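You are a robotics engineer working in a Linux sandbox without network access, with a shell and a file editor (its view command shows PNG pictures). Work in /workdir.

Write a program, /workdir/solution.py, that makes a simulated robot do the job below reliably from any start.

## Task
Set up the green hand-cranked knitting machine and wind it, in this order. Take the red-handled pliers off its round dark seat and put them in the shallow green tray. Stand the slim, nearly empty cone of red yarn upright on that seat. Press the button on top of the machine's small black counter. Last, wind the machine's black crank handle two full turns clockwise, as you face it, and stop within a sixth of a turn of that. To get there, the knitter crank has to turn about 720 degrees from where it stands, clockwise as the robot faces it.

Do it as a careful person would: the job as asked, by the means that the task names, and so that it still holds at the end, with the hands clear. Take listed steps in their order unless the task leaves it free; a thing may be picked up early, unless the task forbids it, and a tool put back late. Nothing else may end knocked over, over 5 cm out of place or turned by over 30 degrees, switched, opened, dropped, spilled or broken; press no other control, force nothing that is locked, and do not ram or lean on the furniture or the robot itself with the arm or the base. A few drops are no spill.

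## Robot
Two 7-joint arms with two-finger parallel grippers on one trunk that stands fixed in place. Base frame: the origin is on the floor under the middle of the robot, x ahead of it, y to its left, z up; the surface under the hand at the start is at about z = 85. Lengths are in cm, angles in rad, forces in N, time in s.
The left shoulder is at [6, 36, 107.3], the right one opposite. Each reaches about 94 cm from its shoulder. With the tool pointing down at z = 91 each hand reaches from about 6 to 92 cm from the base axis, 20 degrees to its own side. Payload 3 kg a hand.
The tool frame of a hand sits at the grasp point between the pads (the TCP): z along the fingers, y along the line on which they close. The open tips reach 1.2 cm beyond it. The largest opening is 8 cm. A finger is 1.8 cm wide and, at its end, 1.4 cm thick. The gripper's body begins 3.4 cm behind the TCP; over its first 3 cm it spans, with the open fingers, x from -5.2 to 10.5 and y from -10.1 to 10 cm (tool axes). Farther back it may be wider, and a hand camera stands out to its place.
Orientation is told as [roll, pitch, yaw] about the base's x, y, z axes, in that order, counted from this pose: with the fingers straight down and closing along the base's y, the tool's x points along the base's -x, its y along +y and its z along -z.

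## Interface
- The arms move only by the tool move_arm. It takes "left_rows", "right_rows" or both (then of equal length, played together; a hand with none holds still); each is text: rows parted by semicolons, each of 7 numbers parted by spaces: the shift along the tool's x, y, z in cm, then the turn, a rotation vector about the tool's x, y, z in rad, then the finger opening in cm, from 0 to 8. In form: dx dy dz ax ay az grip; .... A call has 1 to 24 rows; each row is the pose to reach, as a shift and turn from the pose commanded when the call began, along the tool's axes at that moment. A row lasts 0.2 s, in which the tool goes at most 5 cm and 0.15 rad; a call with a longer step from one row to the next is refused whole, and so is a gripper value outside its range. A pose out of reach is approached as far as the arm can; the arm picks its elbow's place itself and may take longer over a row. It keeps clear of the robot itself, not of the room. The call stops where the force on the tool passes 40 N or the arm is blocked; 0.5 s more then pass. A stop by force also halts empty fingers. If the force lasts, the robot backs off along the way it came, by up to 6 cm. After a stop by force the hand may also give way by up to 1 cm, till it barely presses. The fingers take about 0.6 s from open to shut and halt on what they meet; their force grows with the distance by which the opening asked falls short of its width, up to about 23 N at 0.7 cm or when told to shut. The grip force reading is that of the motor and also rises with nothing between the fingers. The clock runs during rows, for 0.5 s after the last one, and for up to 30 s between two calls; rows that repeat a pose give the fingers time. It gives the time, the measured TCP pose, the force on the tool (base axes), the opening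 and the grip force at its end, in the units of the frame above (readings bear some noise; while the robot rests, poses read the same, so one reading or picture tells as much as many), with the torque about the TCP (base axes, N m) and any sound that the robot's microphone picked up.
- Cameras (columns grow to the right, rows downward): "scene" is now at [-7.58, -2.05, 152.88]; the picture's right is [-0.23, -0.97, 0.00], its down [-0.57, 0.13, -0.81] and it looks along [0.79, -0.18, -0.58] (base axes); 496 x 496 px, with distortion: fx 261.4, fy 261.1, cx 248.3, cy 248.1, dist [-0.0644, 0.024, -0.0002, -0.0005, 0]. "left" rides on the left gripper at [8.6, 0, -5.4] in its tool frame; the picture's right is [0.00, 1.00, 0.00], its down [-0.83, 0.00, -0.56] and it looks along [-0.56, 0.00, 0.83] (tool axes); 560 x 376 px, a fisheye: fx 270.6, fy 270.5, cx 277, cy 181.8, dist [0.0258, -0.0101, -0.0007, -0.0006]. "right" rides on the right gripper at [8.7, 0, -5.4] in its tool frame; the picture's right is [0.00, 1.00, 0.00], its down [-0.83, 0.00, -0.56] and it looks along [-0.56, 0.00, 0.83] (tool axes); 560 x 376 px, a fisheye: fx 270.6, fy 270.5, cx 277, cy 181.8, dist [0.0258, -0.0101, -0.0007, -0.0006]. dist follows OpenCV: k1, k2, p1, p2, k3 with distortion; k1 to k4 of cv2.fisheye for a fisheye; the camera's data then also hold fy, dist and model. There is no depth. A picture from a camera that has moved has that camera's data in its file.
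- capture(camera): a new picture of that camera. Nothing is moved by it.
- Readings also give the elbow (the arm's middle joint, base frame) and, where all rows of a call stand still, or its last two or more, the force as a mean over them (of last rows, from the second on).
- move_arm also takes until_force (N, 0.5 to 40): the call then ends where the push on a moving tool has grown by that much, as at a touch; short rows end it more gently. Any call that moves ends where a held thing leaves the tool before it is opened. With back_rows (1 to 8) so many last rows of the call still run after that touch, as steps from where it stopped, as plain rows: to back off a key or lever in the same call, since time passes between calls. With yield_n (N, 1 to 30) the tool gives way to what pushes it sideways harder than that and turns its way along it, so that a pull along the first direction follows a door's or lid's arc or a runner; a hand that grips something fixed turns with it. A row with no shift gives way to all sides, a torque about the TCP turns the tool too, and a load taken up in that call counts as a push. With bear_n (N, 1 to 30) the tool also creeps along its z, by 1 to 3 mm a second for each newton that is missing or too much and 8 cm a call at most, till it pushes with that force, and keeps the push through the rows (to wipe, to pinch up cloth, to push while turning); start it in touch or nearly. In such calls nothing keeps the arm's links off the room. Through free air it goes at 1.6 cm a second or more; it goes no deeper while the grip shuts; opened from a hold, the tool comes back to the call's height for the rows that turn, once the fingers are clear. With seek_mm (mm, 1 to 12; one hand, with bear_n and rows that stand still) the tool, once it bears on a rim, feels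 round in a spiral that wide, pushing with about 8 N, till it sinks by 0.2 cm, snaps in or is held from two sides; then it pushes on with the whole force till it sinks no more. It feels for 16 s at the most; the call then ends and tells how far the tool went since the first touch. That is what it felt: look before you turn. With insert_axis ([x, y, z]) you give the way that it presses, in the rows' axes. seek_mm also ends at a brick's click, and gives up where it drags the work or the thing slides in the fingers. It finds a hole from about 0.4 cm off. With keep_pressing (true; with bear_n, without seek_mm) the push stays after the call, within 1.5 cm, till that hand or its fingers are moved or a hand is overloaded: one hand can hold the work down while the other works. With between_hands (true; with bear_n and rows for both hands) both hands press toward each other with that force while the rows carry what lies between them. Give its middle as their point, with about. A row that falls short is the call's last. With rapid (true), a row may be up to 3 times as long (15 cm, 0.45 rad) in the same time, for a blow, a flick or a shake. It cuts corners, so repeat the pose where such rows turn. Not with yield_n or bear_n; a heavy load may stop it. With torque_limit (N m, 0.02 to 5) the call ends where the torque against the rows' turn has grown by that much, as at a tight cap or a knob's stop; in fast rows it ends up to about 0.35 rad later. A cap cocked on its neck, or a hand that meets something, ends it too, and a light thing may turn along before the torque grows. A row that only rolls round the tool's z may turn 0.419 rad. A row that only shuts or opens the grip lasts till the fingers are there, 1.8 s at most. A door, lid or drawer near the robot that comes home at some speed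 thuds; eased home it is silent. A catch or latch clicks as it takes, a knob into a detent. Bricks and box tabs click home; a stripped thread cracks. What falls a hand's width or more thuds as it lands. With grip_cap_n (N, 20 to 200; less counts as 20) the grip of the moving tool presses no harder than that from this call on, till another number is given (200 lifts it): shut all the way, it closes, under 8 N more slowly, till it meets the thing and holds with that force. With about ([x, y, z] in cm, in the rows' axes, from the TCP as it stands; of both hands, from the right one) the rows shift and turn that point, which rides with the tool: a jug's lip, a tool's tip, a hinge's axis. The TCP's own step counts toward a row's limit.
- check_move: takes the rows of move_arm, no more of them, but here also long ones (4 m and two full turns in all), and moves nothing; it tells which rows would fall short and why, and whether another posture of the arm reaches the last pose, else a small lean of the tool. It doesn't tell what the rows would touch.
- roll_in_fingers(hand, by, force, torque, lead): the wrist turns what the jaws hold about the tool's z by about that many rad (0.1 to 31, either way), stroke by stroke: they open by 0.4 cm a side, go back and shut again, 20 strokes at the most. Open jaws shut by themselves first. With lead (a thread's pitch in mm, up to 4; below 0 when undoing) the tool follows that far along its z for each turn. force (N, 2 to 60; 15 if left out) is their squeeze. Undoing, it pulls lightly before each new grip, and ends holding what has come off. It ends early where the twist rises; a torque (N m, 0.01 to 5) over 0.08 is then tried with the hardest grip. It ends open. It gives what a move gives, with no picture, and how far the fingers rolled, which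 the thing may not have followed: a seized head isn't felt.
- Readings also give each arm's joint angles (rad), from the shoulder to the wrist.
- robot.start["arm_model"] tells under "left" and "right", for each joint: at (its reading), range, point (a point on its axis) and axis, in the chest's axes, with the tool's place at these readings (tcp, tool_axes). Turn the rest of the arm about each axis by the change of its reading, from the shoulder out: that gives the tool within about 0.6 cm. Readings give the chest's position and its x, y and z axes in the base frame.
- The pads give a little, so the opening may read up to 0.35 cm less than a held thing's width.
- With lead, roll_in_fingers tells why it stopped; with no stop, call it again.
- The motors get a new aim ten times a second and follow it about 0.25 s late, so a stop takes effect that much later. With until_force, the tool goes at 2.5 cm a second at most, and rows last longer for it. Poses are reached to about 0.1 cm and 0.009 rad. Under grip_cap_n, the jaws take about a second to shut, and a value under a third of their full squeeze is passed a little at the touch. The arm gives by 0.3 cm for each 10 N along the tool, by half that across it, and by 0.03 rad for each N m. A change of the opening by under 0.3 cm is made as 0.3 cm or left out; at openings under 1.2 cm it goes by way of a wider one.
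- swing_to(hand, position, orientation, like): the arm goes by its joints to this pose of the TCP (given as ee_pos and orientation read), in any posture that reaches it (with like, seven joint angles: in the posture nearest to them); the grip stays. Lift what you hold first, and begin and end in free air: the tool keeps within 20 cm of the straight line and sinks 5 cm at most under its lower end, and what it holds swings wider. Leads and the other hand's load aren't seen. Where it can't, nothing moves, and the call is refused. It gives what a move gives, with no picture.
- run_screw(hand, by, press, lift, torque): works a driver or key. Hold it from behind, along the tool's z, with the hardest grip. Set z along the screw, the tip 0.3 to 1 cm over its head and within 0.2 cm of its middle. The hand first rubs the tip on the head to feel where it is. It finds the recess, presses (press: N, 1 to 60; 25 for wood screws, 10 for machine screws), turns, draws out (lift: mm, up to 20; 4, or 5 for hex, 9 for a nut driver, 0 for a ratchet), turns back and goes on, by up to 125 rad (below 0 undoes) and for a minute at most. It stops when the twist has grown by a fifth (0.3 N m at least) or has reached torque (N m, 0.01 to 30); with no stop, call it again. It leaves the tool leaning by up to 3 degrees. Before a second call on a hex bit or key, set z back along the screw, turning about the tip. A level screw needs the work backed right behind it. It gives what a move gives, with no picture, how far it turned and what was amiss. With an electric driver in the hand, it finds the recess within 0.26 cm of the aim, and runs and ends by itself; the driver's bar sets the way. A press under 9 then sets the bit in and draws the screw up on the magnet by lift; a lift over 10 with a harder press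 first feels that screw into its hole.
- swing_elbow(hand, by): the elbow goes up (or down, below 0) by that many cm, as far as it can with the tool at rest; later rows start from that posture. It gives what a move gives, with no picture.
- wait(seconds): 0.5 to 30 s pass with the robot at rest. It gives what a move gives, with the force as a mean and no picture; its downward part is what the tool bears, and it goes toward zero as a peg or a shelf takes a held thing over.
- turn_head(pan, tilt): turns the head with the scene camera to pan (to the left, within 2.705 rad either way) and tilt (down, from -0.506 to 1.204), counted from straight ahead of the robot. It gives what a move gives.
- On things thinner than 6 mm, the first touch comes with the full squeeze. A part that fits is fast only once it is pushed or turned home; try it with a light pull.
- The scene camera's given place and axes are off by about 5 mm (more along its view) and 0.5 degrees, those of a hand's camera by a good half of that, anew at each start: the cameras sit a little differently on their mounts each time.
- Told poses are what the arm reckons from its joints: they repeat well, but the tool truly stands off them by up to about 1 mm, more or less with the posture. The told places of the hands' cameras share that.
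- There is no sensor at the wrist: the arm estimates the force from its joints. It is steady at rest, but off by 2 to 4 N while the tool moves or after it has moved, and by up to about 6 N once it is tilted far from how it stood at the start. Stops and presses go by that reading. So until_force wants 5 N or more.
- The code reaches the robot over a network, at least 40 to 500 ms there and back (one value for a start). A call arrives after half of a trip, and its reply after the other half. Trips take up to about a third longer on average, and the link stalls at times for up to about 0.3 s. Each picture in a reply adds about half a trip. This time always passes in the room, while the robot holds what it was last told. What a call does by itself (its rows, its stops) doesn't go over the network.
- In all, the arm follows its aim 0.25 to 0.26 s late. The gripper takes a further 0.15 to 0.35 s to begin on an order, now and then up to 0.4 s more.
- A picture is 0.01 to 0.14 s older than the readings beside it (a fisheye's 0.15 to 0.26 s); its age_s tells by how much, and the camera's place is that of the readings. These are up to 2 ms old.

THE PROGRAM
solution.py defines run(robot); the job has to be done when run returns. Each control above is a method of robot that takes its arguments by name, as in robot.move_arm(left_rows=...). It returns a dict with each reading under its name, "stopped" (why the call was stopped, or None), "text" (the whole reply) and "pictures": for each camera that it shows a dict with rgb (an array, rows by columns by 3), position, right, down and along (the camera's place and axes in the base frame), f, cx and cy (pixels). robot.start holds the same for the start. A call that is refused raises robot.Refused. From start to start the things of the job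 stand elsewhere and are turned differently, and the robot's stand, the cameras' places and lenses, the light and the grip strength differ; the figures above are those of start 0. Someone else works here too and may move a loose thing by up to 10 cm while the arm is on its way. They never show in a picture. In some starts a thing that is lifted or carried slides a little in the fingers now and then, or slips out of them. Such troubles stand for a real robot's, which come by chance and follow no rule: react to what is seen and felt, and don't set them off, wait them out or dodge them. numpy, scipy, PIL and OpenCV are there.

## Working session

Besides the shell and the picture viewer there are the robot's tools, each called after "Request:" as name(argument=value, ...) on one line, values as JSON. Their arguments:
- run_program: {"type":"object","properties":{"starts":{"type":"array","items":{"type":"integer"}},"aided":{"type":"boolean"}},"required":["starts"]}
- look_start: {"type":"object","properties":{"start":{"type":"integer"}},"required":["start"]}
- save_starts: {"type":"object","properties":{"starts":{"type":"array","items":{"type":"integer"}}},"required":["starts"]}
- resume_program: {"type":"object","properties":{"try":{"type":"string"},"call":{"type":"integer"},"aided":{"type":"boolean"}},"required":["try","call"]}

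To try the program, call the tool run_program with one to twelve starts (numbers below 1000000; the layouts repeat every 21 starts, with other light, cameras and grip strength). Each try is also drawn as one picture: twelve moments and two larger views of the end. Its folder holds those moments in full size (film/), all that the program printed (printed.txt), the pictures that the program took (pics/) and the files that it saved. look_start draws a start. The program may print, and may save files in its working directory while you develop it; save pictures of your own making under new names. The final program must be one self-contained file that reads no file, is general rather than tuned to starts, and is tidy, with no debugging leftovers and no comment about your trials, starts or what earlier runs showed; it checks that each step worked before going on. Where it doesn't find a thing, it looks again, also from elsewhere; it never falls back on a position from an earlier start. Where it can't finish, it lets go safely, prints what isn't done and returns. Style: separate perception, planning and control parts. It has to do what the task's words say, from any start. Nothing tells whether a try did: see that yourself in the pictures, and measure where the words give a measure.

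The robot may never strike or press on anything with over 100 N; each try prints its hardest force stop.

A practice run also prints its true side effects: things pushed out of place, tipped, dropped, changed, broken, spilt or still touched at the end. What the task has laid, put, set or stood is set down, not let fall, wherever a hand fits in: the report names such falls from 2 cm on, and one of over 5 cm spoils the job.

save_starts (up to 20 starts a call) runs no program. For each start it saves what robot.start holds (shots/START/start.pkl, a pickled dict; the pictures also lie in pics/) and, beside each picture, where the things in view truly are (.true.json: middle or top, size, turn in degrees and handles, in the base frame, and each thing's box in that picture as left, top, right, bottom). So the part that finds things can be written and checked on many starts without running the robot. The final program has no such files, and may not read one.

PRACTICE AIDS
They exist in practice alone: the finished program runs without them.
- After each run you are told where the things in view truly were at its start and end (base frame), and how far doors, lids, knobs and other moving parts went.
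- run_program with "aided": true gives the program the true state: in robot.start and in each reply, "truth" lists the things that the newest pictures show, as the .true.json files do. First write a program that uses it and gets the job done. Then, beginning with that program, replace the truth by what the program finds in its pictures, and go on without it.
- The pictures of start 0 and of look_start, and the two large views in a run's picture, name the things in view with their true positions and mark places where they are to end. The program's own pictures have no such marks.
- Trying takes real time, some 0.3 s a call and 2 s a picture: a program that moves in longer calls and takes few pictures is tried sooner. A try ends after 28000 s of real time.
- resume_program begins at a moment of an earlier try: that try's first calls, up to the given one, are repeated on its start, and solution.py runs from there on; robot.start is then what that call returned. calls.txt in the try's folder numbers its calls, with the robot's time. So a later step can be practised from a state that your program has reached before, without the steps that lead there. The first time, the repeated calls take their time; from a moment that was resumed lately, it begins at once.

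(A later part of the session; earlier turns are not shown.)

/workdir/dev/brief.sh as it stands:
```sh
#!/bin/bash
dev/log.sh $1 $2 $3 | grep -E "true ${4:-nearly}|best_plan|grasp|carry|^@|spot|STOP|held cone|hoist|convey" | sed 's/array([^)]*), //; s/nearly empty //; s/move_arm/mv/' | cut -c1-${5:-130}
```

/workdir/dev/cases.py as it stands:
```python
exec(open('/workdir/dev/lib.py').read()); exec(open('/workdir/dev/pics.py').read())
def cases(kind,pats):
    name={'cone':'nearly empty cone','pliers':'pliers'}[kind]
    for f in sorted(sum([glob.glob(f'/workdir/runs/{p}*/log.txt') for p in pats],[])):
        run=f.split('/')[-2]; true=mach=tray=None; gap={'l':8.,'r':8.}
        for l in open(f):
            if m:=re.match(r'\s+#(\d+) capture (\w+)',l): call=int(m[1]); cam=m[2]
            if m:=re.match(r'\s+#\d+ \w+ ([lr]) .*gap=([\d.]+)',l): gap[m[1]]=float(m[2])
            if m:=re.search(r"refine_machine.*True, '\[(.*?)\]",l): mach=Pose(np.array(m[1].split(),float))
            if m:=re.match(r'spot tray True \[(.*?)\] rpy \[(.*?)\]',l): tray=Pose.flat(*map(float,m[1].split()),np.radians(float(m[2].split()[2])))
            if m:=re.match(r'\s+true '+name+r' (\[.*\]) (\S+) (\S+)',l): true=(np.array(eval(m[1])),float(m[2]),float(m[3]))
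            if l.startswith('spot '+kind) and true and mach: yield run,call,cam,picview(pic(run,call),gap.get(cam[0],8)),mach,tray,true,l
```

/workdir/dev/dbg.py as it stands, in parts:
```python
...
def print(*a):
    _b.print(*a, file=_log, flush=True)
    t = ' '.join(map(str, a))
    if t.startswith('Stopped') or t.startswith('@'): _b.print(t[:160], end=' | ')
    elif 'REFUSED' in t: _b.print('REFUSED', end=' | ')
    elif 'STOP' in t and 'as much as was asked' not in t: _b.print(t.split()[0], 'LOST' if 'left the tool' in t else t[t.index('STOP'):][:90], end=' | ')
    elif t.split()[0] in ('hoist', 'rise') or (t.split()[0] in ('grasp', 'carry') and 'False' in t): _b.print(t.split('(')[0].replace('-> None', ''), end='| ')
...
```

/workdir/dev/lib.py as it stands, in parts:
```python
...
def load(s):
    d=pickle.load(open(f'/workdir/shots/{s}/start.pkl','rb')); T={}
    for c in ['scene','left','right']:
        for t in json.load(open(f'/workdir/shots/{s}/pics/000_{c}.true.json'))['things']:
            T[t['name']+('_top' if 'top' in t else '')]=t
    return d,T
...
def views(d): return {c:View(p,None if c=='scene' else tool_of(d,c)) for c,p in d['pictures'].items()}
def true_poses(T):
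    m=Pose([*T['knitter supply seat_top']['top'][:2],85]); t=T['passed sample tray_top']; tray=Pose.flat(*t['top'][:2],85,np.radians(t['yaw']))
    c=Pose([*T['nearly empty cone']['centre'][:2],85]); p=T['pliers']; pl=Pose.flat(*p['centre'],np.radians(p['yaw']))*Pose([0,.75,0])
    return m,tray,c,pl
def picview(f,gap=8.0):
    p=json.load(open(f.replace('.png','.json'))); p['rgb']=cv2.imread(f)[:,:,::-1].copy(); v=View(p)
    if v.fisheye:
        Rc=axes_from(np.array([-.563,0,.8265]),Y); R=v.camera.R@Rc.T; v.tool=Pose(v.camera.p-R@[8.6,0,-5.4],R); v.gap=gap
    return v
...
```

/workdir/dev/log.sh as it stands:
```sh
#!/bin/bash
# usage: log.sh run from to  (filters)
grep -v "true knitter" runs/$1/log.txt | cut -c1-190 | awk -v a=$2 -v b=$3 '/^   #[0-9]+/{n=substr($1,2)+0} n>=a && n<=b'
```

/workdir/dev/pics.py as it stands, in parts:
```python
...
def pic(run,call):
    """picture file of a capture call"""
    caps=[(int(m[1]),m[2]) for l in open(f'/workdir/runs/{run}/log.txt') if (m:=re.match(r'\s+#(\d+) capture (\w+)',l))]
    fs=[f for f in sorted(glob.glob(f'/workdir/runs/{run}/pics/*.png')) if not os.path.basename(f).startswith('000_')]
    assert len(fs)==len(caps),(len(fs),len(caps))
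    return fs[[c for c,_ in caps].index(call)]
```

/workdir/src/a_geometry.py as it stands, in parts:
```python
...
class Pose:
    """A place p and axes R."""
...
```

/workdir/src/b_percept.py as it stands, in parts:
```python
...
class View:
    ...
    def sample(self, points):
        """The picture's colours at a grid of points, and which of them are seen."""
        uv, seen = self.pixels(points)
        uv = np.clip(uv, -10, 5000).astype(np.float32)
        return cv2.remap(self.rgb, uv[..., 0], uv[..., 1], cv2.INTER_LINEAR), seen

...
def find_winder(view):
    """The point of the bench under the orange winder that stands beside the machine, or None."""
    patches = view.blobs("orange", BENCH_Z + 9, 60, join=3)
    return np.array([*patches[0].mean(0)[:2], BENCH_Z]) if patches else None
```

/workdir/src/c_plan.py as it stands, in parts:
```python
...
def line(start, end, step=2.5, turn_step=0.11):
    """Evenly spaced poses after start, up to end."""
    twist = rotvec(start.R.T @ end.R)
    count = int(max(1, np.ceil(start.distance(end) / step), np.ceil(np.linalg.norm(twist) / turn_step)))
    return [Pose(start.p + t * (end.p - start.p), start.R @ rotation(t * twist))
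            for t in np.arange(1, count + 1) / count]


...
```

```bash
cd /workdir; dev/brief.sh 019_start5 20 150 pliers 200 | head -150
```

```text
spot pliers True [82.52 -5.63 87.9 ] rpy [   0.    0. -127.] spread 0.01
spot pliers True [82.47 -5.58 87.9 ] rpy [   0.    0. -127.] spread 0.02
grasp right pliers  -> True (0.1s)
   #30 mv r n=7 t=61.5 p=[82.26, -5.85, 94.39] o=[-0.073, -0.209, 0.939] F=[1.2, -0.1, -2.5] gap=3.88/0.1 STOP stopped in row 5 (right hand): the held thing left the tool; the commande
carry right pliers  -> False (0.1s)
      true pliers [81.8, -5.4, 87.9] -127.0 1
spot pliers True [82.68 -5.74 87.9 ] rpy [   0.    0. -128.] spread 0.01
best_plan  1 -> ('right', ['grip [ 0.35 -0.05  1.05] op 8.0 w 4.9']) (1.3s)
spot pliers True [82.69 -5.68 87.9 ] rpy [   0.    0. -127.] spread 0.01
spot pliers True [82.69 -5.6  87.9 ] rpy [   0.    0. -127.] spread 0.03
grasp right pliers  -> True (0.1s)
   #44 mv r n=24 t=92.1 p=[54.98, 24.73, 98.2] o=[-0.077, -0.21, 2.224] F=[2.8, 1.7, -1.6] gap=0.0/9.3 STOP stopped in row 22 (right hand): the held thing left the tool; the commanded 
carry right pliers  -> False (0.1s)
      true pliers [61.6, 25.8, 87.0] -72.0 157
spot pliers False [60.77 25.74 85.8 ] rpy [  0.   0. -70.] spread 0.12
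spot tray True [43.8  32.33 85.  ] rpy [  0.   0. 122.] 
spot pliers True [60.86 25.27 86.21] rpy [ 24.  -1. -69.] spread 0.14
best_plan  2 -> ('left', ['grip [0.2 0.  0.9] op 8.0 w 4.9']) (3.7s)
spot pliers True [60.68 25.88 86.21] rpy [ 24.  -1. -69.] spread 0.14
spot pliers True [60.66 25.92 86.21] rpy [ 24.  -1. -69.] spread 0.16
   #63 mv l n=13 t=132.1 p=[60.8, 25.69, 88.04] o=[0.0, 0.023, 1.942] F=[1.8, -0.2, 0.0] gap=7.99/0.0 STOP stopped in row 7 (left hand): the force on the tool changed by as much as was
grasp left pliers  -> False (0.1s)
spot pliers False [60.61 26.03 85.8 ] rpy [  0.   0. -70.] spread 0.10
spot tray True [43.89 32.38 85.  ] rpy [  0.   0. 122.] 
spot pliers True [60.87 25.22 86.1 ] rpy [ 27.   2. -69.] spread 0.14
best_plan  3 -> ('left', ['grip [-2.69  2.45  0.26] op 2.7 w 1.4']) (0.6s)
spot pliers True [60.71 25.53 86.1 ] rpy [ 27.   2. -68.] spread 0.16
spot pliers True [60.61 25.58 86.1 ] rpy [ 27.   2. -68.] spread 0.19
   #80 mv l n=11 t=163.8 p=[61.64, 28.78, 88.27] o=[-0.075, -0.236, 1.969] F=[1.5, -2.9, -0.5] gap=2.69/0.0 STOP stopped in row 11 (left hand): the force on the tool changed by as much
grasp left pliers  -> False (0.1s)
spot pliers False [60.54 26.15 85.8 ] rpy [  0.   0. -69.] spread 0.09
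spot tray True [43.75 32.38 85.  ] rpy [  0.   0. 122.] 
spot pliers True [60.86 25.15 86.32] rpy [ 27.   3. -68.] spread 0.14
best_plan  4 -> ('left', ['grip [0.05 0.   1.  ] op 8.0 w 4.9']) (3.7s)
spot pliers True [60.7  25.77 86.32] rpy [ 27.   3. -69.] spread 0.14
spot pliers True [60.7  25.77 86.32] rpy [ 27.   3. -69.] spread 0.14
   #96 mv l n=11 t=199.3 p=[60.75, 25.79, 88.11] o=[-0.005, 0.153, 1.943] F=[0.1, -0.4, 1.1] gap=7.96/0.1 STOP stopped in row 7 (left hand): the force on the tool changed by as much as
grasp left pliers  -> False (0.1s)
spot pliers False [60.65 26.09 85.8 ] rpy [  0.   0. -70.] spread 0.11
spot tray True [43.8  32.38 85.  ] rpy [  0.   0. 122.] 
spot pliers True [60.9  25.26 86.1 ] rpy [ 25.   5. -68.] spread 0.13
best_plan  5 -> ('left', ['grip [-2.71  2.47  0.1 ] op 2.7 w 1.4']) (0.5s)
spot pliers True [60.67 25.61 86.1 ] rpy [ 25.   5. -69.] spread 0.15
spot pliers True [60.64 25.42 86.1 ] rpy [ 25.   5. -69.] spread 0.13
   #110 mv l n=12 t=225.7 p=[61.95, 28.44, 88.22] o=[0.003, -0.295, 1.942] F=[1.2, -0.9, 1.5] gap=2.69/0.1 STOP stopped in row 10 (left hand): the force on the tool changed by as much 
grasp left pliers  -> False (0.1s)
spot pliers False [60.45 26.21 85.8 ] rpy [  0.   0. -69.] spread 0.08
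spot tray True [43.84 32.28 85.  ] rpy [  0.   0. 122.] 
spot pliers True [60.86 25.18 86.49] rpy [ 23.   5. -68.] spread 0.12
best_plan  6 -> ('left', ['grip [0.27 0.   0.81] op 8.0 w 4.9']) (3.1s)
spot pliers True [60.52 25.   86.49] rpy [ 23.   5. -69.] spread 0.12
spot pliers True [60.53 25.03 86.49] rpy [ 23.   5. -69.] spread 0.12
grasp left pliers  -> True (0.1s)
   #129 mv l n=16 t=262.8 p=[60.34, 24.37, 86.57] o=[-0.01, 0.199, -1.187] F=[-3.7, -4.5, 1.0] gap=2.21/27.6 STOP stopped in row 1 (left hand): the held thing left the tool; the comman
carry left pliers  -> False (0.1s)
   #130 mv l n=2 t=264.4 p=[60.16, 24.2, 86.89] o=[-0.018, 0.204, -1.18] F=[-3.6, -4.5, 2.4] gap=2.01/28.0 STOP stopped in row 2 (left hand): the force on the tool changed by as much a
   #131 mv l n=7 t=266.1 p=[60.09, 24.08, 86.79] o=[-0.017, 0.199, -1.182] F=[-2.2, -5.6, 0.0] gap=1.9/27.7 STOP stopped in row 4 (left hand): the force on the tool changed by as much 
      true pliers [62.5, 26.6, 87.0] -39.0 150
spot pliers False [61.84 25.74 85.8 ] rpy [  0.   0. -39.] spread 0.00
spot tray True [44.03 32.09 85.  ] rpy [  0.   0. 121.] 
spot pliers False [62.55 25.72 85.8 ] rpy [  0.   0. -40.] spread 0.00
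spot pliers True [62.37 25.67 86.67] rpy [ 32.   6. -37.] spread 0.00
best_plan  7 -> ('left', ['grip [0.48 0.   0.84] op 8.0 w 4.9']) (1.1s)
spot pliers True [62.15 25.63 86.67] rpy [ 32.   6. -38.] spread 0.00
spot pliers True [62.28 25.67 86.67] rpy [ 32.   6. -37.] spread 0.00
   #148 mv l n=11 t=297.3 p=[63.26, 24.96, 88.3] o=[0.0, 0.511, -0.651] F=[2.2, -1.0, 1.1] gap=7.99/0.0 STOP stopped in row 6 (left hand): the force on the tool changed by as much as w
grasp left pliers  -> False (0.1s)
spot pliers False [62.11 25.76 85.8 ] rpy [  0.   0. -39.] spread 0.00
```

```bash
cd /workdir; cat dev/pics.py dev/lib.py dev/tp.py; dev/log.sh 019_start5 1 70 | cut -c1-190
```

```text
import re,glob,os
def pic(run,call):
    """picture file of a capture call"""
    caps=[(int(m[1]),m[2]) for l in open(f'/workdir/runs/{run}/log.txt') if (m:=re.match(r'\s+#(\d+) capture (\w+)',l))]
    fs=[f for f in sorted(glob.glob(f'/workdir/runs/{run}/pics/*.png')) if not os.path.basename(f).startswith('000_')]
    assert len(fs)==len(caps),(len(fs),len(caps))
    return fs[[c for c,_ in caps].index(call)]
import glob,pickle,json,sys,time
import numpy as np
np.set_printoptions(precision=2,suppress=True,linewidth=200)
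for _f in sorted(glob.glob('/workdir/src/*.py')): exec(compile(open(_f).read(),_f,'exec'))
def load(s):
    d=pickle.load(open(f'/workdir/shots/{s}/start.pkl','rb')); T={}
    for c in ['scene','left','right']:
        for t in json.load(open(f'/workdir/shots/{s}/pics/000_{c}.true.json'))['things']:
            T[t['name']+('_top' if 'top' in t else '')]=t
    return d,T
def tool_of(d,h): return Pose(d[h+'_ee_pos'],Rotation.from_euler('xyz',d[h+'_orientation']).as_matrix()@FINGERS_DOWN)
def views(d): return {c:View(p,None if c=='scene' else tool_of(d,c)) for c,p in d['pictures'].items()}
def true_poses(T):
    m=Pose([*T['knitter supply seat_top']['top'][:2],85]); t=T['passed sample tray_top']; tray=Pose.flat(*t['top'][:2],85,np.radians(t['yaw']))
    c=Pose([*T['nearly empty cone']['centre'][:2],85]); p=T['pliers']; pl=Pose.flat(*p['centre'],np.radians(p['yaw']))*Pose([0,.75,0])
    return m,tray,c,pl
def picview(f,gap=8.0):
    p=json.load(open(f.replace('.png','.json'))); p['rgb']=cv2.imread(f)[:,:,::-1].copy(); v=View(p)
    if v.fisheye:
        Rc=axes_from(np.array([-.563,0,.8265]),Y); R=v.camera.R@Rc.T; v.tool=Pose(v.camera.p-R@[8.6,0,-5.4],R); v.gap=gap
    return v
def overlay(w,parts):
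    im=w.rgb[:,:,::-1].copy(); im[~w.seen]//=2; L=w.paint(parts)[0]; e=(L!=np.roll(L,1,0))|(L!=np.roll(L,1,1)); im[e]=(0,255,255); return cv2.resize(im,(330,330))
def setup(s):
    d,T=load(s); m,tray,c,pl=true_poses(T); pl.p[2]=87.9
    sc=Scene(m,tray,c,pl,0.0,m((-13,50.5,0)),0.0); arms={h:Arm(h,d['arm_model'][h],d['chest position']) for h in HANDS}
    P={h:Planner(arms[h],PARKED.copy(),sc,arms[o].spheres(PARKED,HAND_SPHERES)) for h,o in (HANDS,HANDS[::-1])}
    return sc,P
def desc(t): return f'tilt {np.degrees(np.arccos(-t.R[2,2])):.0f} hd {np.degrees(bearing(t.R[:,2])):.0f} side {np.degrees(np.arcsin(t.R[2,1])):.0f}'

def tilted_cone(x, y, z, yaw, tilt): return Pose((x, y, z), turn(2, yaw) @ turn(1, tilt)) * Pose(-CONE_HEIGHT / 2 * Z)
exec(open('/workdir/dev/cases.py').read())
out=[]
for run,call,cam,v,m,tray,(c,yaw,tilt),l in cases('pliers',sys.argv[1:]):
    if cam=='scene' or min(tilt,180-tilt)>2 or 'None' in l: continue
    t=Pose.flat(*c,np.radians(yaw)); mm=re.match(r'spot pliers \w+ \[(.*?)\] rpy \[(.*?)\]',l); g=Pose.flat(*map(float,mm[1].split()),np.radians(float(mm[2].split()[2])))
    f=find_pliers(v,m,tray,None,g)
    if f is None: print(run,call,None); continue
    e=t.local(f.pose.p); e[1]=abs(e[1])-.75; out.append((*e,np.degrees(wrap(2*(f.pose.yaw-t.yaw))/2),f.window.agreement(placed(f.pose,pliers_parts(f.spread)),'red')[0]))
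    if np.abs(e[:2]).max()>.6: print(run,call,np.array(out[-1]))
o=np.array(out); print(len(o),'mean',o.mean(0),'sd',o.std(0),'minov',o[:,4].min())
   #1 swing_to l n=1 t=1.7 p=[34.82, 20.51, 126.7] o=[0.056, -0.019, 0.021] F=[1.7, -1.0, -0.6] gap=7.99/0.2 q=[ 0.3  -0.7   0.14  2.2   0.04  1.64  0.44] d=0.01
   #2 swing_to l n=1 t=4.3 p=[33.67, 53.01, 127.05] o=[0.002, 0.0, 0.552] F=[2.5, -0.6, 0.8] gap=7.99/0.0 q=[-0.53 -0.7  -0.01  2.2  -0.01  1.64  0.01] d=0.02
   #3 swing_to r n=1 t=6.7 p=[38.6, -35.59, 127.01] o=[0.011, -0.004, 0.0] F=[-0.1, 0.4, -0.9] gap=7.99/0.1 q=[ 0.07 -0.7  -0.04  2.2  -0.02  1.64  0.04] d=0.01
   #4 swing_to r n=1 t=8.9 p=[33.77, -53.01, 127.0] o=[-0.002, 0.002, -0.555] F=[1.7, 0.8, -1.0] gap=7.99/0.0 q=[-0.53 -0.7  -0.01  2.2  -0.01  1.64  0.01] d=0.02
   #5 turn_head r n=1 t=10.5 p=[33.79, -52.99, 127.01] o=[-0.003, 0.002, -0.553] F=[1.7, 0.7, -0.9] gap=7.99/0.1
   #6 capture scene
      true pliers [81.7, -5.3, 87.9] -127.0 1
      true nearly empty cone [60.4, -5.2, 93.7] 12.0 0
spot cone True mid [60.88 -4.89 93.7 ] tilt 0 to 0 
spot tray True [44.22 32.94 85.  ] rpy [  0.   0. 122.] 
   #7 swing_to r n=1 t=14.6 p=[49.56, -35.51, 119.42] o=[-0.126, 0.026, -0.043] F=[0.4, -1.3, 0.6] gap=7.99/0.0 q=[-0.52 -0.43  0.48  2.14  0.07  1.41 -0.05] d=0.00
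   #8 swing_to r n=1 t=16.5 p=[51.45, -10.25, 110.41] o=[-0.004, 0.026, 0.52] F=[0.3, -1.6, 0.2] gap=7.99/0.1 q=[-0.45 -0.14  0.92  2.07  0.12  1.18 -0.09] d=0.06
   #9 capture right
spot cone True mid [60.55 -5.22 93.7 ] tilt 0 to 0 
search cone -> None (0.2s)
   #10 swing_to r n=1 t=19.3 p=[49.51, -35.74, 119.54] o=[-0.117, 0.03, -0.04] F=[0.8, 1.1, -1.5] gap=7.99/0.1 q=[-0.5  -0.42  0.46  2.13  0.07  1.42 -0.05] d=0.01
   #11 swing_to r n=1 t=22.0 p=[33.81, -52.96, 127.07] o=[0.002, -0.002, -0.55] F=[1.4, -0.1, -1.2] gap=7.99/0.0 q=[-0.54 -0.7  -0.01  2.2  -0.    1.64  0.01] d=0.01
   #12 swing_to l n=1 t=24.0 p=[43.41, 32.94, 105.43] o=[0.003, 0.522, -0.081] F=[0.1, -0.5, -1.6] gap=7.99/0.1 q=[-0.24 -0.18  0.31  2.26  0.04  1.57 -0.04] d=0.04
   #13 capture left
      true passed sample tray [43.6, 32.7, 86.7] 122.0 0
spot tray True [43.84 32.38 85.  ] rpy [  0.   0. 121.] 
search tray -> None (0.3s)
   #14 swing_to l n=1 t=27.0 p=[63.2, 12.29, 105.62] o=[-0.314, 0.398, 0.717] F=[2.4, -0.4, -2.4] gap=7.99/0.0 q=[-0.02  0.21  0.31  1.9   0.51  1.03  0.8 ] d=0.02
   #15 swing_to l n=1 t=29.3 p=[76.37, -1.82, 104.34] o=[-0.002, 0.916, 2.0] F=[0.6, -0.6, -2.9] gap=7.99/0.1 q=[0.23 0.59 0.29 1.54 0.98 0.49 1.64] d=0.01
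   #16 capture left
refine_machine  -> (True, '[81.12 -4.61 85.  ] rpy [0. 0. 0.]') (0.0s)
spot pliers True [82.5  -5.31 87.9 ] rpy [   0.    0. -127.] spread 0.00
best_plan  0 -> ('right', array([ 0.87,  1.06, -1.  ,  1.01,  0.95,  1.25, -0.89]), ['grip [ 0.35 -0.05  1.05] op 8.0 w 4.9']) (1.2s)
   #17 swing_to l n=1 t=33.7 p=[66.16, 30.5, 121.77] o=[-0.488, 0.192, 0.976] F=[-0.3, -0.7, -1.3] gap=7.99/0.0 q=[-0.09 -0.05  0.08  1.87  0.49  1.06  0.82] d=0.07
   #18 swing_to l n=1 t=36.6 p=[33.73, 53.02, 127.1] o=[-0.003, 0.0, 0.551] F=[1.1, 0.1, -1.5] gap=7.99/0.1 q=[-0.53 -0.7  -0.02  2.2  -0.01  1.64  0.01] d=0.02
   #19 swing_to r n=1 t=39.9 p=[38.82, -32.83, 132.42] o=[0.068, 0.121, 0.15] F=[0.9, -1.9, 0.3] gap=7.99/0.0 q=[ 0.11 -0.55 -0.04  1.92  0.04  1.89 -0.05] d=0.01
   #20 swing_to r n=1 t=42.1 p=[30.3, -13.7, 137.09] o=[0.127, 0.232, 0.873] F=[1.2, -0.7, -0.8] gap=7.99/0.1 q=[ 0.75 -0.4  -0.05  1.66  0.08  2.13 -0.12] d=0.03
   #21 swing_to r n=1 t=44.4 p=[60.23, -5.17, 120.57] o=[0.387, -0.026, 0.808] F=[0.0, 0.5, -1.1] gap=7.99/0.0 q=[ 0.77  0.32 -0.47  1.33  0.5   1.68 -0.49] d=0.05
   #22 swing_to r n=1 t=46.7 p=[81.16, -6.34, 100.81] o=[-0.068, -0.21, 0.935] F=[-0.1, -0.1, 0.7] gap=7.99/0.0 q=[ 0.84  1.02 -0.93  1.01  0.89  1.23 -0.87] d=0.07
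   #23 move_arm r n=1 t=47.9 p=[81.16, -6.34, 100.78] o=[-0.068, -0.21, 0.935] F=[0.0, -0.3, 0.7] gap=7.99/0.1
   #24 capture right
spot pliers True [82.52 -5.63 87.9 ] rpy [   0.    0. -127.] spread 0.01
   #25 move_arm r n=4 t=50.6 p=[81.93, -6.15, 92.86] o=[-0.08, -0.208, 0.948] F=[0.8, -0.1, -1.1] gap=7.99/0.1
   #26 capture right
spot pliers True [82.47 -5.58 87.9 ] rpy [   0.    0. -127.] spread 0.02
   #27 move_arm r n=11 t=54.5 p=[82.25, -5.81, 89.0] o=[-0.071, -0.208, 0.941] F=[0.2, 0.6, 0.1] gap=7.99/0.1
   #28 move_arm r n=11 t=57.7 p=[82.25, -5.84, 88.98] o=[-0.072, -0.206, 0.939] F=[0.4, 0.7, 0.4] gap=4.86/18.4
   #29 move_arm r n=2 t=59.7 p=[82.25, -5.84, 88.98] o=[-0.072, -0.206, 0.939] F=[0.3, 0.6, 0.1] gap=4.86/28.1
grasp right pliers  -> True (0.1s)
   #30 move_arm r n=7 t=61.5 p=[82.26, -5.85, 94.39] o=[-0.073, -0.209, 0.939] F=[1.2, -0.1, -2.5] gap=3.88/0.1 STOP stopped in row 5 (right hand): the held thing left the tool; the commande
carry right pliers  -> False (0.1s)
   #31 wait r n=1 t=63.0 p=[82.26, -5.86, 94.38] o=[-0.073, -0.208, 0.939] F=[1.5, -0.1, -2.4] gap=0.0/22.1
   #32 move_arm r n=6 t=65.2 p=[81.2, -6.64, 106.22] o=[-0.073, -0.208, 0.939] F=[0.3, 1.1, -1.2] gap=0.0/22.0
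   #33 move_arm r n=2 t=67.2 p=[81.19, -6.62, 106.22] o=[-0.073, -0.208, 0.939] F=[0.3, 1.2, -1.0] gap=7.99/0.2
let_go right pliers  -> None (0.0s)
   #34 capture right
      true pliers [81.8, -5.4, 87.9] -127.0 1
spot pliers True [82.68 -5.74 87.9 ] rpy [   0.    0. -128.] spread 0.01
best_plan  1 -> ('right', array([ 0.86,  1.06, -1.01,  1.01,  0.95,  1.25, -0.89]), ['grip [ 0.35 -0.05  1.05] op 8.0 w 4.9']) (1.3s)
   #35 swing_to r n=1 t=70.6 p=[81.31, -6.76, 100.79] o=[-0.073, -0.21, 0.93] F=[0.5, 1.8, 0.5] gap=7.99/0.0 q=[ 0.84  1.02 -0.93  1.02  0.89  1.22 -0.87] d=0.07
   #36 move_arm r n=1 t=71.8 p=[81.3, -6.77, 100.78] o=[-0.073, -0.21, 0.93] F=[0.6, 1.8, 0.4] gap=7.99/0.0
   #37 capture right
spot pliers True [82.69 -5.68 87.9 ] rpy [   0.    0. -127.] spread 0.01
   #38 move_arm r n=4 t=74.3 p=[82.09, -6.15, 92.86] o=[-0.07, -0.206, 0.93] F=[0.5, 0.0, 1.0] gap=7.99/0.1
   #39 capture right
spot pliers True [82.69 -5.6  87.9 ] rpy [   0.    0. -127.] spread 0.03
   #40 move_arm r n=12 t=78.4 p=[82.46, -5.85, 89.03] o=[-0.07, -0.206, 0.93] F=[2.8, 1.8, 1.1] gap=7.99/0.1
   #41 move_arm r n=11 t=82.3 p=[82.46, -5.86, 88.98] o=[-0.072, -0.208, 0.93] F=[2.7, 1.9, 0.9] gap=4.9/17.7
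   #42 move_arm r n=2 t=84.1 p=[82.46, -5.86, 88.98] o=[-0.072, -0.208, 0.93] F=[2.7, 2.0, 0.9] gap=4.9/27.9
grasp right pliers  -> True (0.1s)
   #43 move_arm r n=7 t=86.7 p=[82.49, -5.94, 98.02] o=[-0.072, -0.206, 0.93] F=[1.2, -0.4, -3.2] gap=4.9/27.8
   #44 move_arm r n=24 t=92.1 p=[54.98, 24.73, 98.2] o=[-0.077, -0.21, 2.224] F=[2.8, 1.7, -1.6] gap=0.0/9.3 STOP stopped in row 22 (right hand): the held thing left the tool; the commanded 
carry right pliers  -> False (0.1s)
   #45 move_arm r n=6 t=94.4 p=[55.35, 23.46, 110.02] o=[-0.077, -0.21, 2.222] F=[-0.4, 0.5, -2.2] gap=0.0/21.8
   #46 move_arm r n=2 t=96.3 p=[55.36, 23.47, 110.01] o=[-0.077, -0.21, 2.222] F=[-0.4, 0.7, -2.2] gap=7.99/0.0
let_go right pliers  -> None (0.0s)
   #47 capture right
      true pliers [61.6, 25.8, 87.0] -72.0 157
spot pliers False [60.77 25.74 85.8 ] rpy [  0.   0. -70.] spread 0.12
   #48 swing_to r n=1 t=100.7 p=[54.65, -2.29, 148.78] o=[-0.145, -0.696, 1.611] F=[2.8, -0.7, -1.8] gap=7.99/0.1 q=[ 0.79  0.07 -0.41  1.1   0.61  1.54 -1.05] d=0.04
   #49 swing_to r n=1 t=103.1 p=[23.36, -21.28, 169.87] o=[-0.262, -0.995, 1.22] F=[3.1, -0.5, -3.8] gap=7.99/0.1 q=[ 0.32 -0.67 -0.03  1.26  0.5   1.63 -0.51] d=0.01
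   #50 swing_to r n=1 t=105.8 p=[38.53, -35.19, 149.42] o=[0.117, -0.513, 0.168] F=[0.6, 1.6, -0.9] gap=7.99/0.1 q=[-0.1  -0.69 -0.02  1.73  0.24  1.63 -0.24] d=0.02
   #51 swing_to r n=1 t=107.8 p=[33.71, -52.92, 127.03] o=[0.0, -0.002, -0.548] F=[1.2, -0.2, -1.3] gap=7.99/0.1 q=[-0.53 -0.7  -0.01  2.2  -0.01  1.64  0.01] d=0.02
   #52 swing_to l n=1 t=109.8 p=[43.2, 32.4, 105.46] o=[0.002, 0.522, -0.094] F=[1.8, -0.5, -0.2] gap=7.99/0.1 q=[-0.23 -0.18  0.31  2.27  0.04  1.57 -0.04] d=0.02
   #53 capture left
spot tray True [43.8  32.33 85.  ] rpy [  0.   0. 122.] 
search tray -> None (0.3s)
   #54 swing_to l n=1 t=113.8 p=[59.95, 25.87, 106.3] o=[-0.002, 0.518, -0.185] F=[1.8, 0.8, -1.6] gap=7.99/0.1 q=[-0.12  0.37  0.36  1.57 -0.09  1.74  0.08] d=0.03
   #55 capture left
spot pliers True [60.86 25.27 86.21] rpy [ 24.  -1. -69.] spread 0.14
search pliers -> None (0.7s)
best_plan  2 -> ('left', array([ 1.5 ,  0.72, -1.46,  2.08,  0.83,  1.12,  1.57]), ['grip [0.2 0.  0.9] op 8.0 w 4.9']) (3.7s)
   #56 swing_to l n=1 t=120.9 p=[60.36, 21.44, 100.81] o=[0.121, 0.509, 0.408] F=[3.0, -0.1, -2.4] gap=7.99/0.0 q=[ 0.42  0.42 -0.27  1.63  0.27  1.61  0.47] d=0.01
   #57 swing_to l n=1 t=123.1 p=[63.16, 18.19, 103.6] o=[0.095, 0.361, 0.965] F=[2.1, 1.0, -0.5] gap=7.99/0.0 q=[ 0.98  0.48 -0.93  1.69  0.63  1.49  0.84] d=0.01
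   #58 swing_to l n=1 t=125.3 p=[60.87, 25.11, 98.41] o=[-0.007, 0.019, 1.937] F=[1.5, -0.9, -0.5] gap=7.99/0.0 q=[ 1.5   0.69 -1.45  2.09  0.81  1.1   1.59] d=0.03
   #59 move_arm l n=1 t=126.4 p=[61.02, 25.07, 98.27] o=[0.007, 0.021, 1.934] F=[2.5, 0.1, -1.0] gap=7.99/0.0
   #60 capture left
spot pliers True [60.68 25.88 86.21] rpy [ 24.  -1. -69.] spread 0.14
   #61 move_arm l n=4 t=129.0 p=[60.69, 25.67, 90.35] o=[-0.002, 0.015, 1.942] F=[2.9, -1.6, 0.7] gap=7.99/0.1
   #62 capture left
spot pliers True [60.66 25.92 86.21] rpy [ 24.  -1. -69.] spread 0.16
   #63 move_arm l n=13 t=132.1 p=[60.8, 25.69, 88.04] o=[0.0, 0.023, 1.942] F=[1.8, -0.2, 0.0] gap=7.99/0.0 STOP stopped in row 7 (left hand): the force on the tool changed by as much as was
grasp left pliers  -> False (0.1s)
   #64 move_arm l n=6 t=134.3 p=[60.74, 25.83, 100.02] o=[0.002, 0.024, 1.942] F=[0.1, 0.2, -0.5] gap=7.99/0.1
let_go left pliers  -> None (0.0s)
   #65 capture left
spot pliers False [60.61 26.03 85.8 ] rpy [  0.   0. -70.] spread 0.10
   #66 swing_to l n=1 t=137.4 p=[49.81, 27.05, 100.12] o=[0.307, 0.328, 1.018] F=[3.9, 0.7, -0.7] gap=7.99/0.0 q=[ 1.36  0.09 -1.24  2.18  0.23  1.37  0.97] d=0.07
   #67 swing_to l n=1 t=139.5 p=[43.01, 32.46, 105.52] o=[-0.002, 0.517, -0.099] F=[2.9, -0.4, -0.1] gap=7.99/0.0 q=[ 1.25 -0.4  -1.06  2.27 -0.24  1.61  0.27] d=0.07
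   #68 capture left
spot tray True [43.89 32.38 85.  ] rpy [  0.   0. 122.] 
search tray -> None (0.3s)
   #69 swing_to l n=1 t=142.4 p=[51.39, 31.34, 109.33] o=[0.017, 0.519, -0.051] F=[2.2, 0.5, -1.2] gap=7.99/0.0 q=[ 1.18  0.09 -1.12  1.92  0.07  1.71 -0.02] d=0.07
   #70 swing_to l n=1 t=144.3 p=[59.82, 26.18, 106.26] o=[0.0, 0.524, -0.176] F=[1.3, -0.5, -0.5] gap=7.99/0.0 q=[ 0.99  0.57 -1.04  1.56  0.36  1.8  -0.29] d=0.01
```

```bash
cd /workdir; cat > dev/show.py <<'P'
import sys; sys.path.insert(0,'/workdir/dev')
from pics import pic
import cv2, numpy as np
run=sys.argv[1]; ims=[cv2.resize(cv2.imread(pic(run,int(c))),(700,470)) for c in sys.argv[2:]]
if len(ims)%2 and len(ims)>1: ims.append(ims[0]*0)
cv2.imwrite('/tmp/show.png', ims[0] if len(ims)==1 else np.vstack([np.hstack(ims[i:i+2]) for i in range(0,len(ims),2)]))
P
python dev/show.py 019_start5 47 55 60 62
```

```text
(no output)
```

View /tmp/show.png

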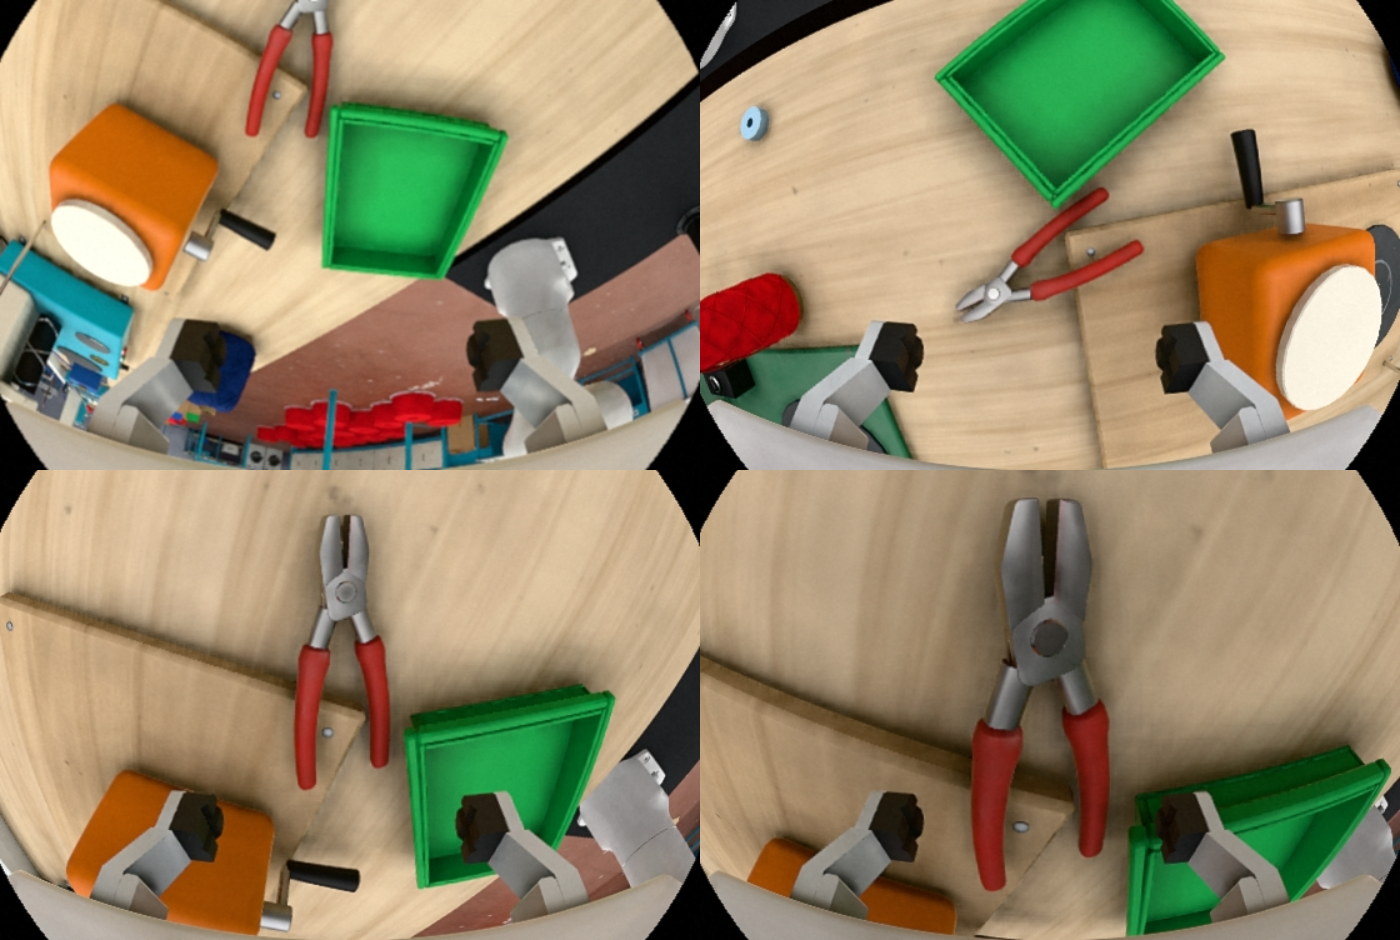

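```bash
cd /workdir; ls shots | tr '\n' ' '; python - <<'P'
exec(open('dev/lib.py').read())
import os
for s in sorted(map(int,os.listdir('shots')))[:21]:
    d,T=load(s); m,tray,c,pl=true_poses(T)
    if s==0: print({k:{a:b for a,b in v.items() if a in('centre','top','size','yaw')} for k,v in T.items()})
    w=[v for k,v in T.items() if 'winder' in k]
    v=views(d)['scene']; fw=find_winder(v)
    print(s, m.p, [(np.array(x.get('centre',x.get('top')))-m.p, x.get('yaw')) for x in w], None if fw is None else fw-m.p, 'tray',tray.p-m.p)
P
```

```text
0 1 10 11 12 13 14 15 16 17 18 19 2 20 3 4 5 6 7 8 9 {'pliers': {'centre': [85.5, 1.6, 87.9], 'size': [17.3, 4.0, 1.6], 'yaw': 19.0}, 'passed sample tray_top': {'top': [56.7, 8.8, 85.4], 'size': [18.4, 12.4], 'yaw': 82.0}, 'nearly empty cone': {'centre': [49.8, -40.9, 93.7], 'size': [7.6, 7.6, 17.4], 'yaw': 80.0}, 'knitter supply seat_top': {'top': [86.0, 0.0, 87.1], 'size': [15.8, 15.8], 'yaw': -90.0}, 'knitter zero button': {'centre': [74.0, -13.5, 91.6]}, 'knitter crank': {'centre': [67.8, -27.0, 99.0]}, 'passed sample tray': {'centre': [56.7, 8.8, 86.7], 'size': [21.6, 15.6, 3.5], 'yaw': 82.0}, 'wax ring': {'centre': [44.0, -29.5, 85.8], 'size': [3.9, 3.9, 1.6], 'yaw': 90.0}, 'hand winder platter': {'centre': [73.0, 50.5, 98.7]}, 'knitter cam ring': {'centre': [87.0, -27.2, 110.3]}}
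0 [86.  0. 85.] [(array([-13. ,  50.5,  13.7]), None)] [-15.76  48.64   0.  ] tray [-29.3   8.8   0. ]
1 [91. 10. 85.] [] [-15.11  48.68   0.  ] tray [-19.2  22.    0. ]
2 [86. 25. 85.] [] [-16.59  48.63   0.  ] tray [-36.8  40.3   0. ]
3 [96. 25. 85.] [] [-16.62  48.65   0.  ] tray [-23.   23.8   0. ]
4 [ 76. -15.  85.] [] [-17.73  47.08   0.  ] tray [-41.5   7.5   0. ]
5 [81. -5. 85.] [(array([-13. ,  50.5,  13.7]), None), (array([-24.3,  50.5,   5.2]), None)] [-16.51  48.21   0.  ] tray [-37.4  37.7   0. ]
6 [81.  0. 85.] [] [-16.83  48.75   0.  ] tray [-34.7  16.1   0. ]
7 [ 81. -20.  85.] [(array([-13. ,  50.5,  13.7]), None), (array([-24.3,  50.5,   5.2]), None)] [-16.06  48.94   0.  ] tray [-35.6  21.8   0. ]
8 [ 81. -20.  85.] [] [-18.42  46.92   0.  ] tray [-37.3  20.2   0. ]
9 [76.  5. 85.] [(array([-13. ,  50.5,  13.7]), None), (array([-24.3,  50.5,   5.2]), None)] [-16.83  48.23   0.  ] tray [-40.1  26.2   0. ]
10 [81.  5. 85.] [(array([-13. ,  50.5,  13.7]), None)] [-17.65  48.     0.  ] tray [-40.5  16.8   0. ]
11 [86. 25. 85.] [] [-16.88  46.09   0.  ] tray [-42.5  20.3   0. ]
12 [81.  0. 85.] [(array([-13. ,  50.5,  13.7]), None), (array([-24.3,  50.5,   5.2]), None)] [-16.74  47.17   0.  ] tray [-40.   35.4   0. ]
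13 [81. 10. 85.] [(array([-13. ,  50.5,  13.7]), None)] [-15.41  48.03   0.  ] tray [-36.5  24.2   0. ]
14 [81.  0. 85.] [(array([-13. ,  50.5,  13.7]), None), (array([-24.3,  50.5,   5.2]), None)] [-15.42  48.2    0.  ] tray [-37.4  23.5   0. ]
15 [81.  5. 85.] [(array([-13. ,  50.5,  13.7]), None)] [-16.94  48.16   0.  ] tray [-26.4  22.9   0. ]
16 [86. -5. 85.] [] [-16.6   49.16   0.  ] tray [-32.3  31.3   0. ]
17 [76.  5. 85.] [(array([-13. ,  50.5,  13.7]), None)] [-16.16  47.52   0.  ] tray [-34.5  34.1   0. ]
18 [86.  0. 85.] [] [-15.59  49.86   0.  ] tray [-38.   26.7   0. ]
19 [ 76. -15.  85.] [(array([-13. ,  50.5,  13.7]), None)] [-15.41  49.57   0.  ] tray [-40.9  30.7   0. ]
20 [86.  0. 85.] [] [-17.09  46.35   0.  ] tray [-26.3  15.2   0. ]
```

```bash
cd /workdir; cat > /tmp/rect.py <<'P'
exec(open('/workdir/dev/lib.py').read()); sys.path.insert(0,'/workdir/dev')
from pics import pic
m=Pose((81,-5,85))
def rect(v,z):
    xs,ys=np.meshgrid(np.arange(10,-35,-0.075),np.arange(75,25,-0.075),indexing='ij')
    g=m(np.stack([xs,ys,np.full_like(xs,z)],-1)); v.tool=None
    im=v.sample(g)[0][:,:,::-1].copy()
    for x in range(-30,11,5): r=int((10-x)/0.075); cv2.line(im,(0,r),(1000,r),(255,0,0),1); cv2.putText(im,str(x),(2,r-2),0,0.45,(255,255,255),1)
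    for y in range(30,75,5): c=int((75-y)/0.075); cv2.line(im,(c,0),(c,1000),(255,0,0),1); cv2.putText(im,str(y),(c+2,12),0,0.45,(255,255,255),1)
    return im
ims=[rect(picview(pic('019_start5',c)),z) for c,z in ((55,1.8),(47,1.8),(6,1.8),(60,1.8))]
cv2.imwrite('/tmp/show.png',np.vstack([np.hstack(ims[:2]),np.hstack(ims[2:])]))
P
python /tmp/rect.py
```

```text
(no output)
```

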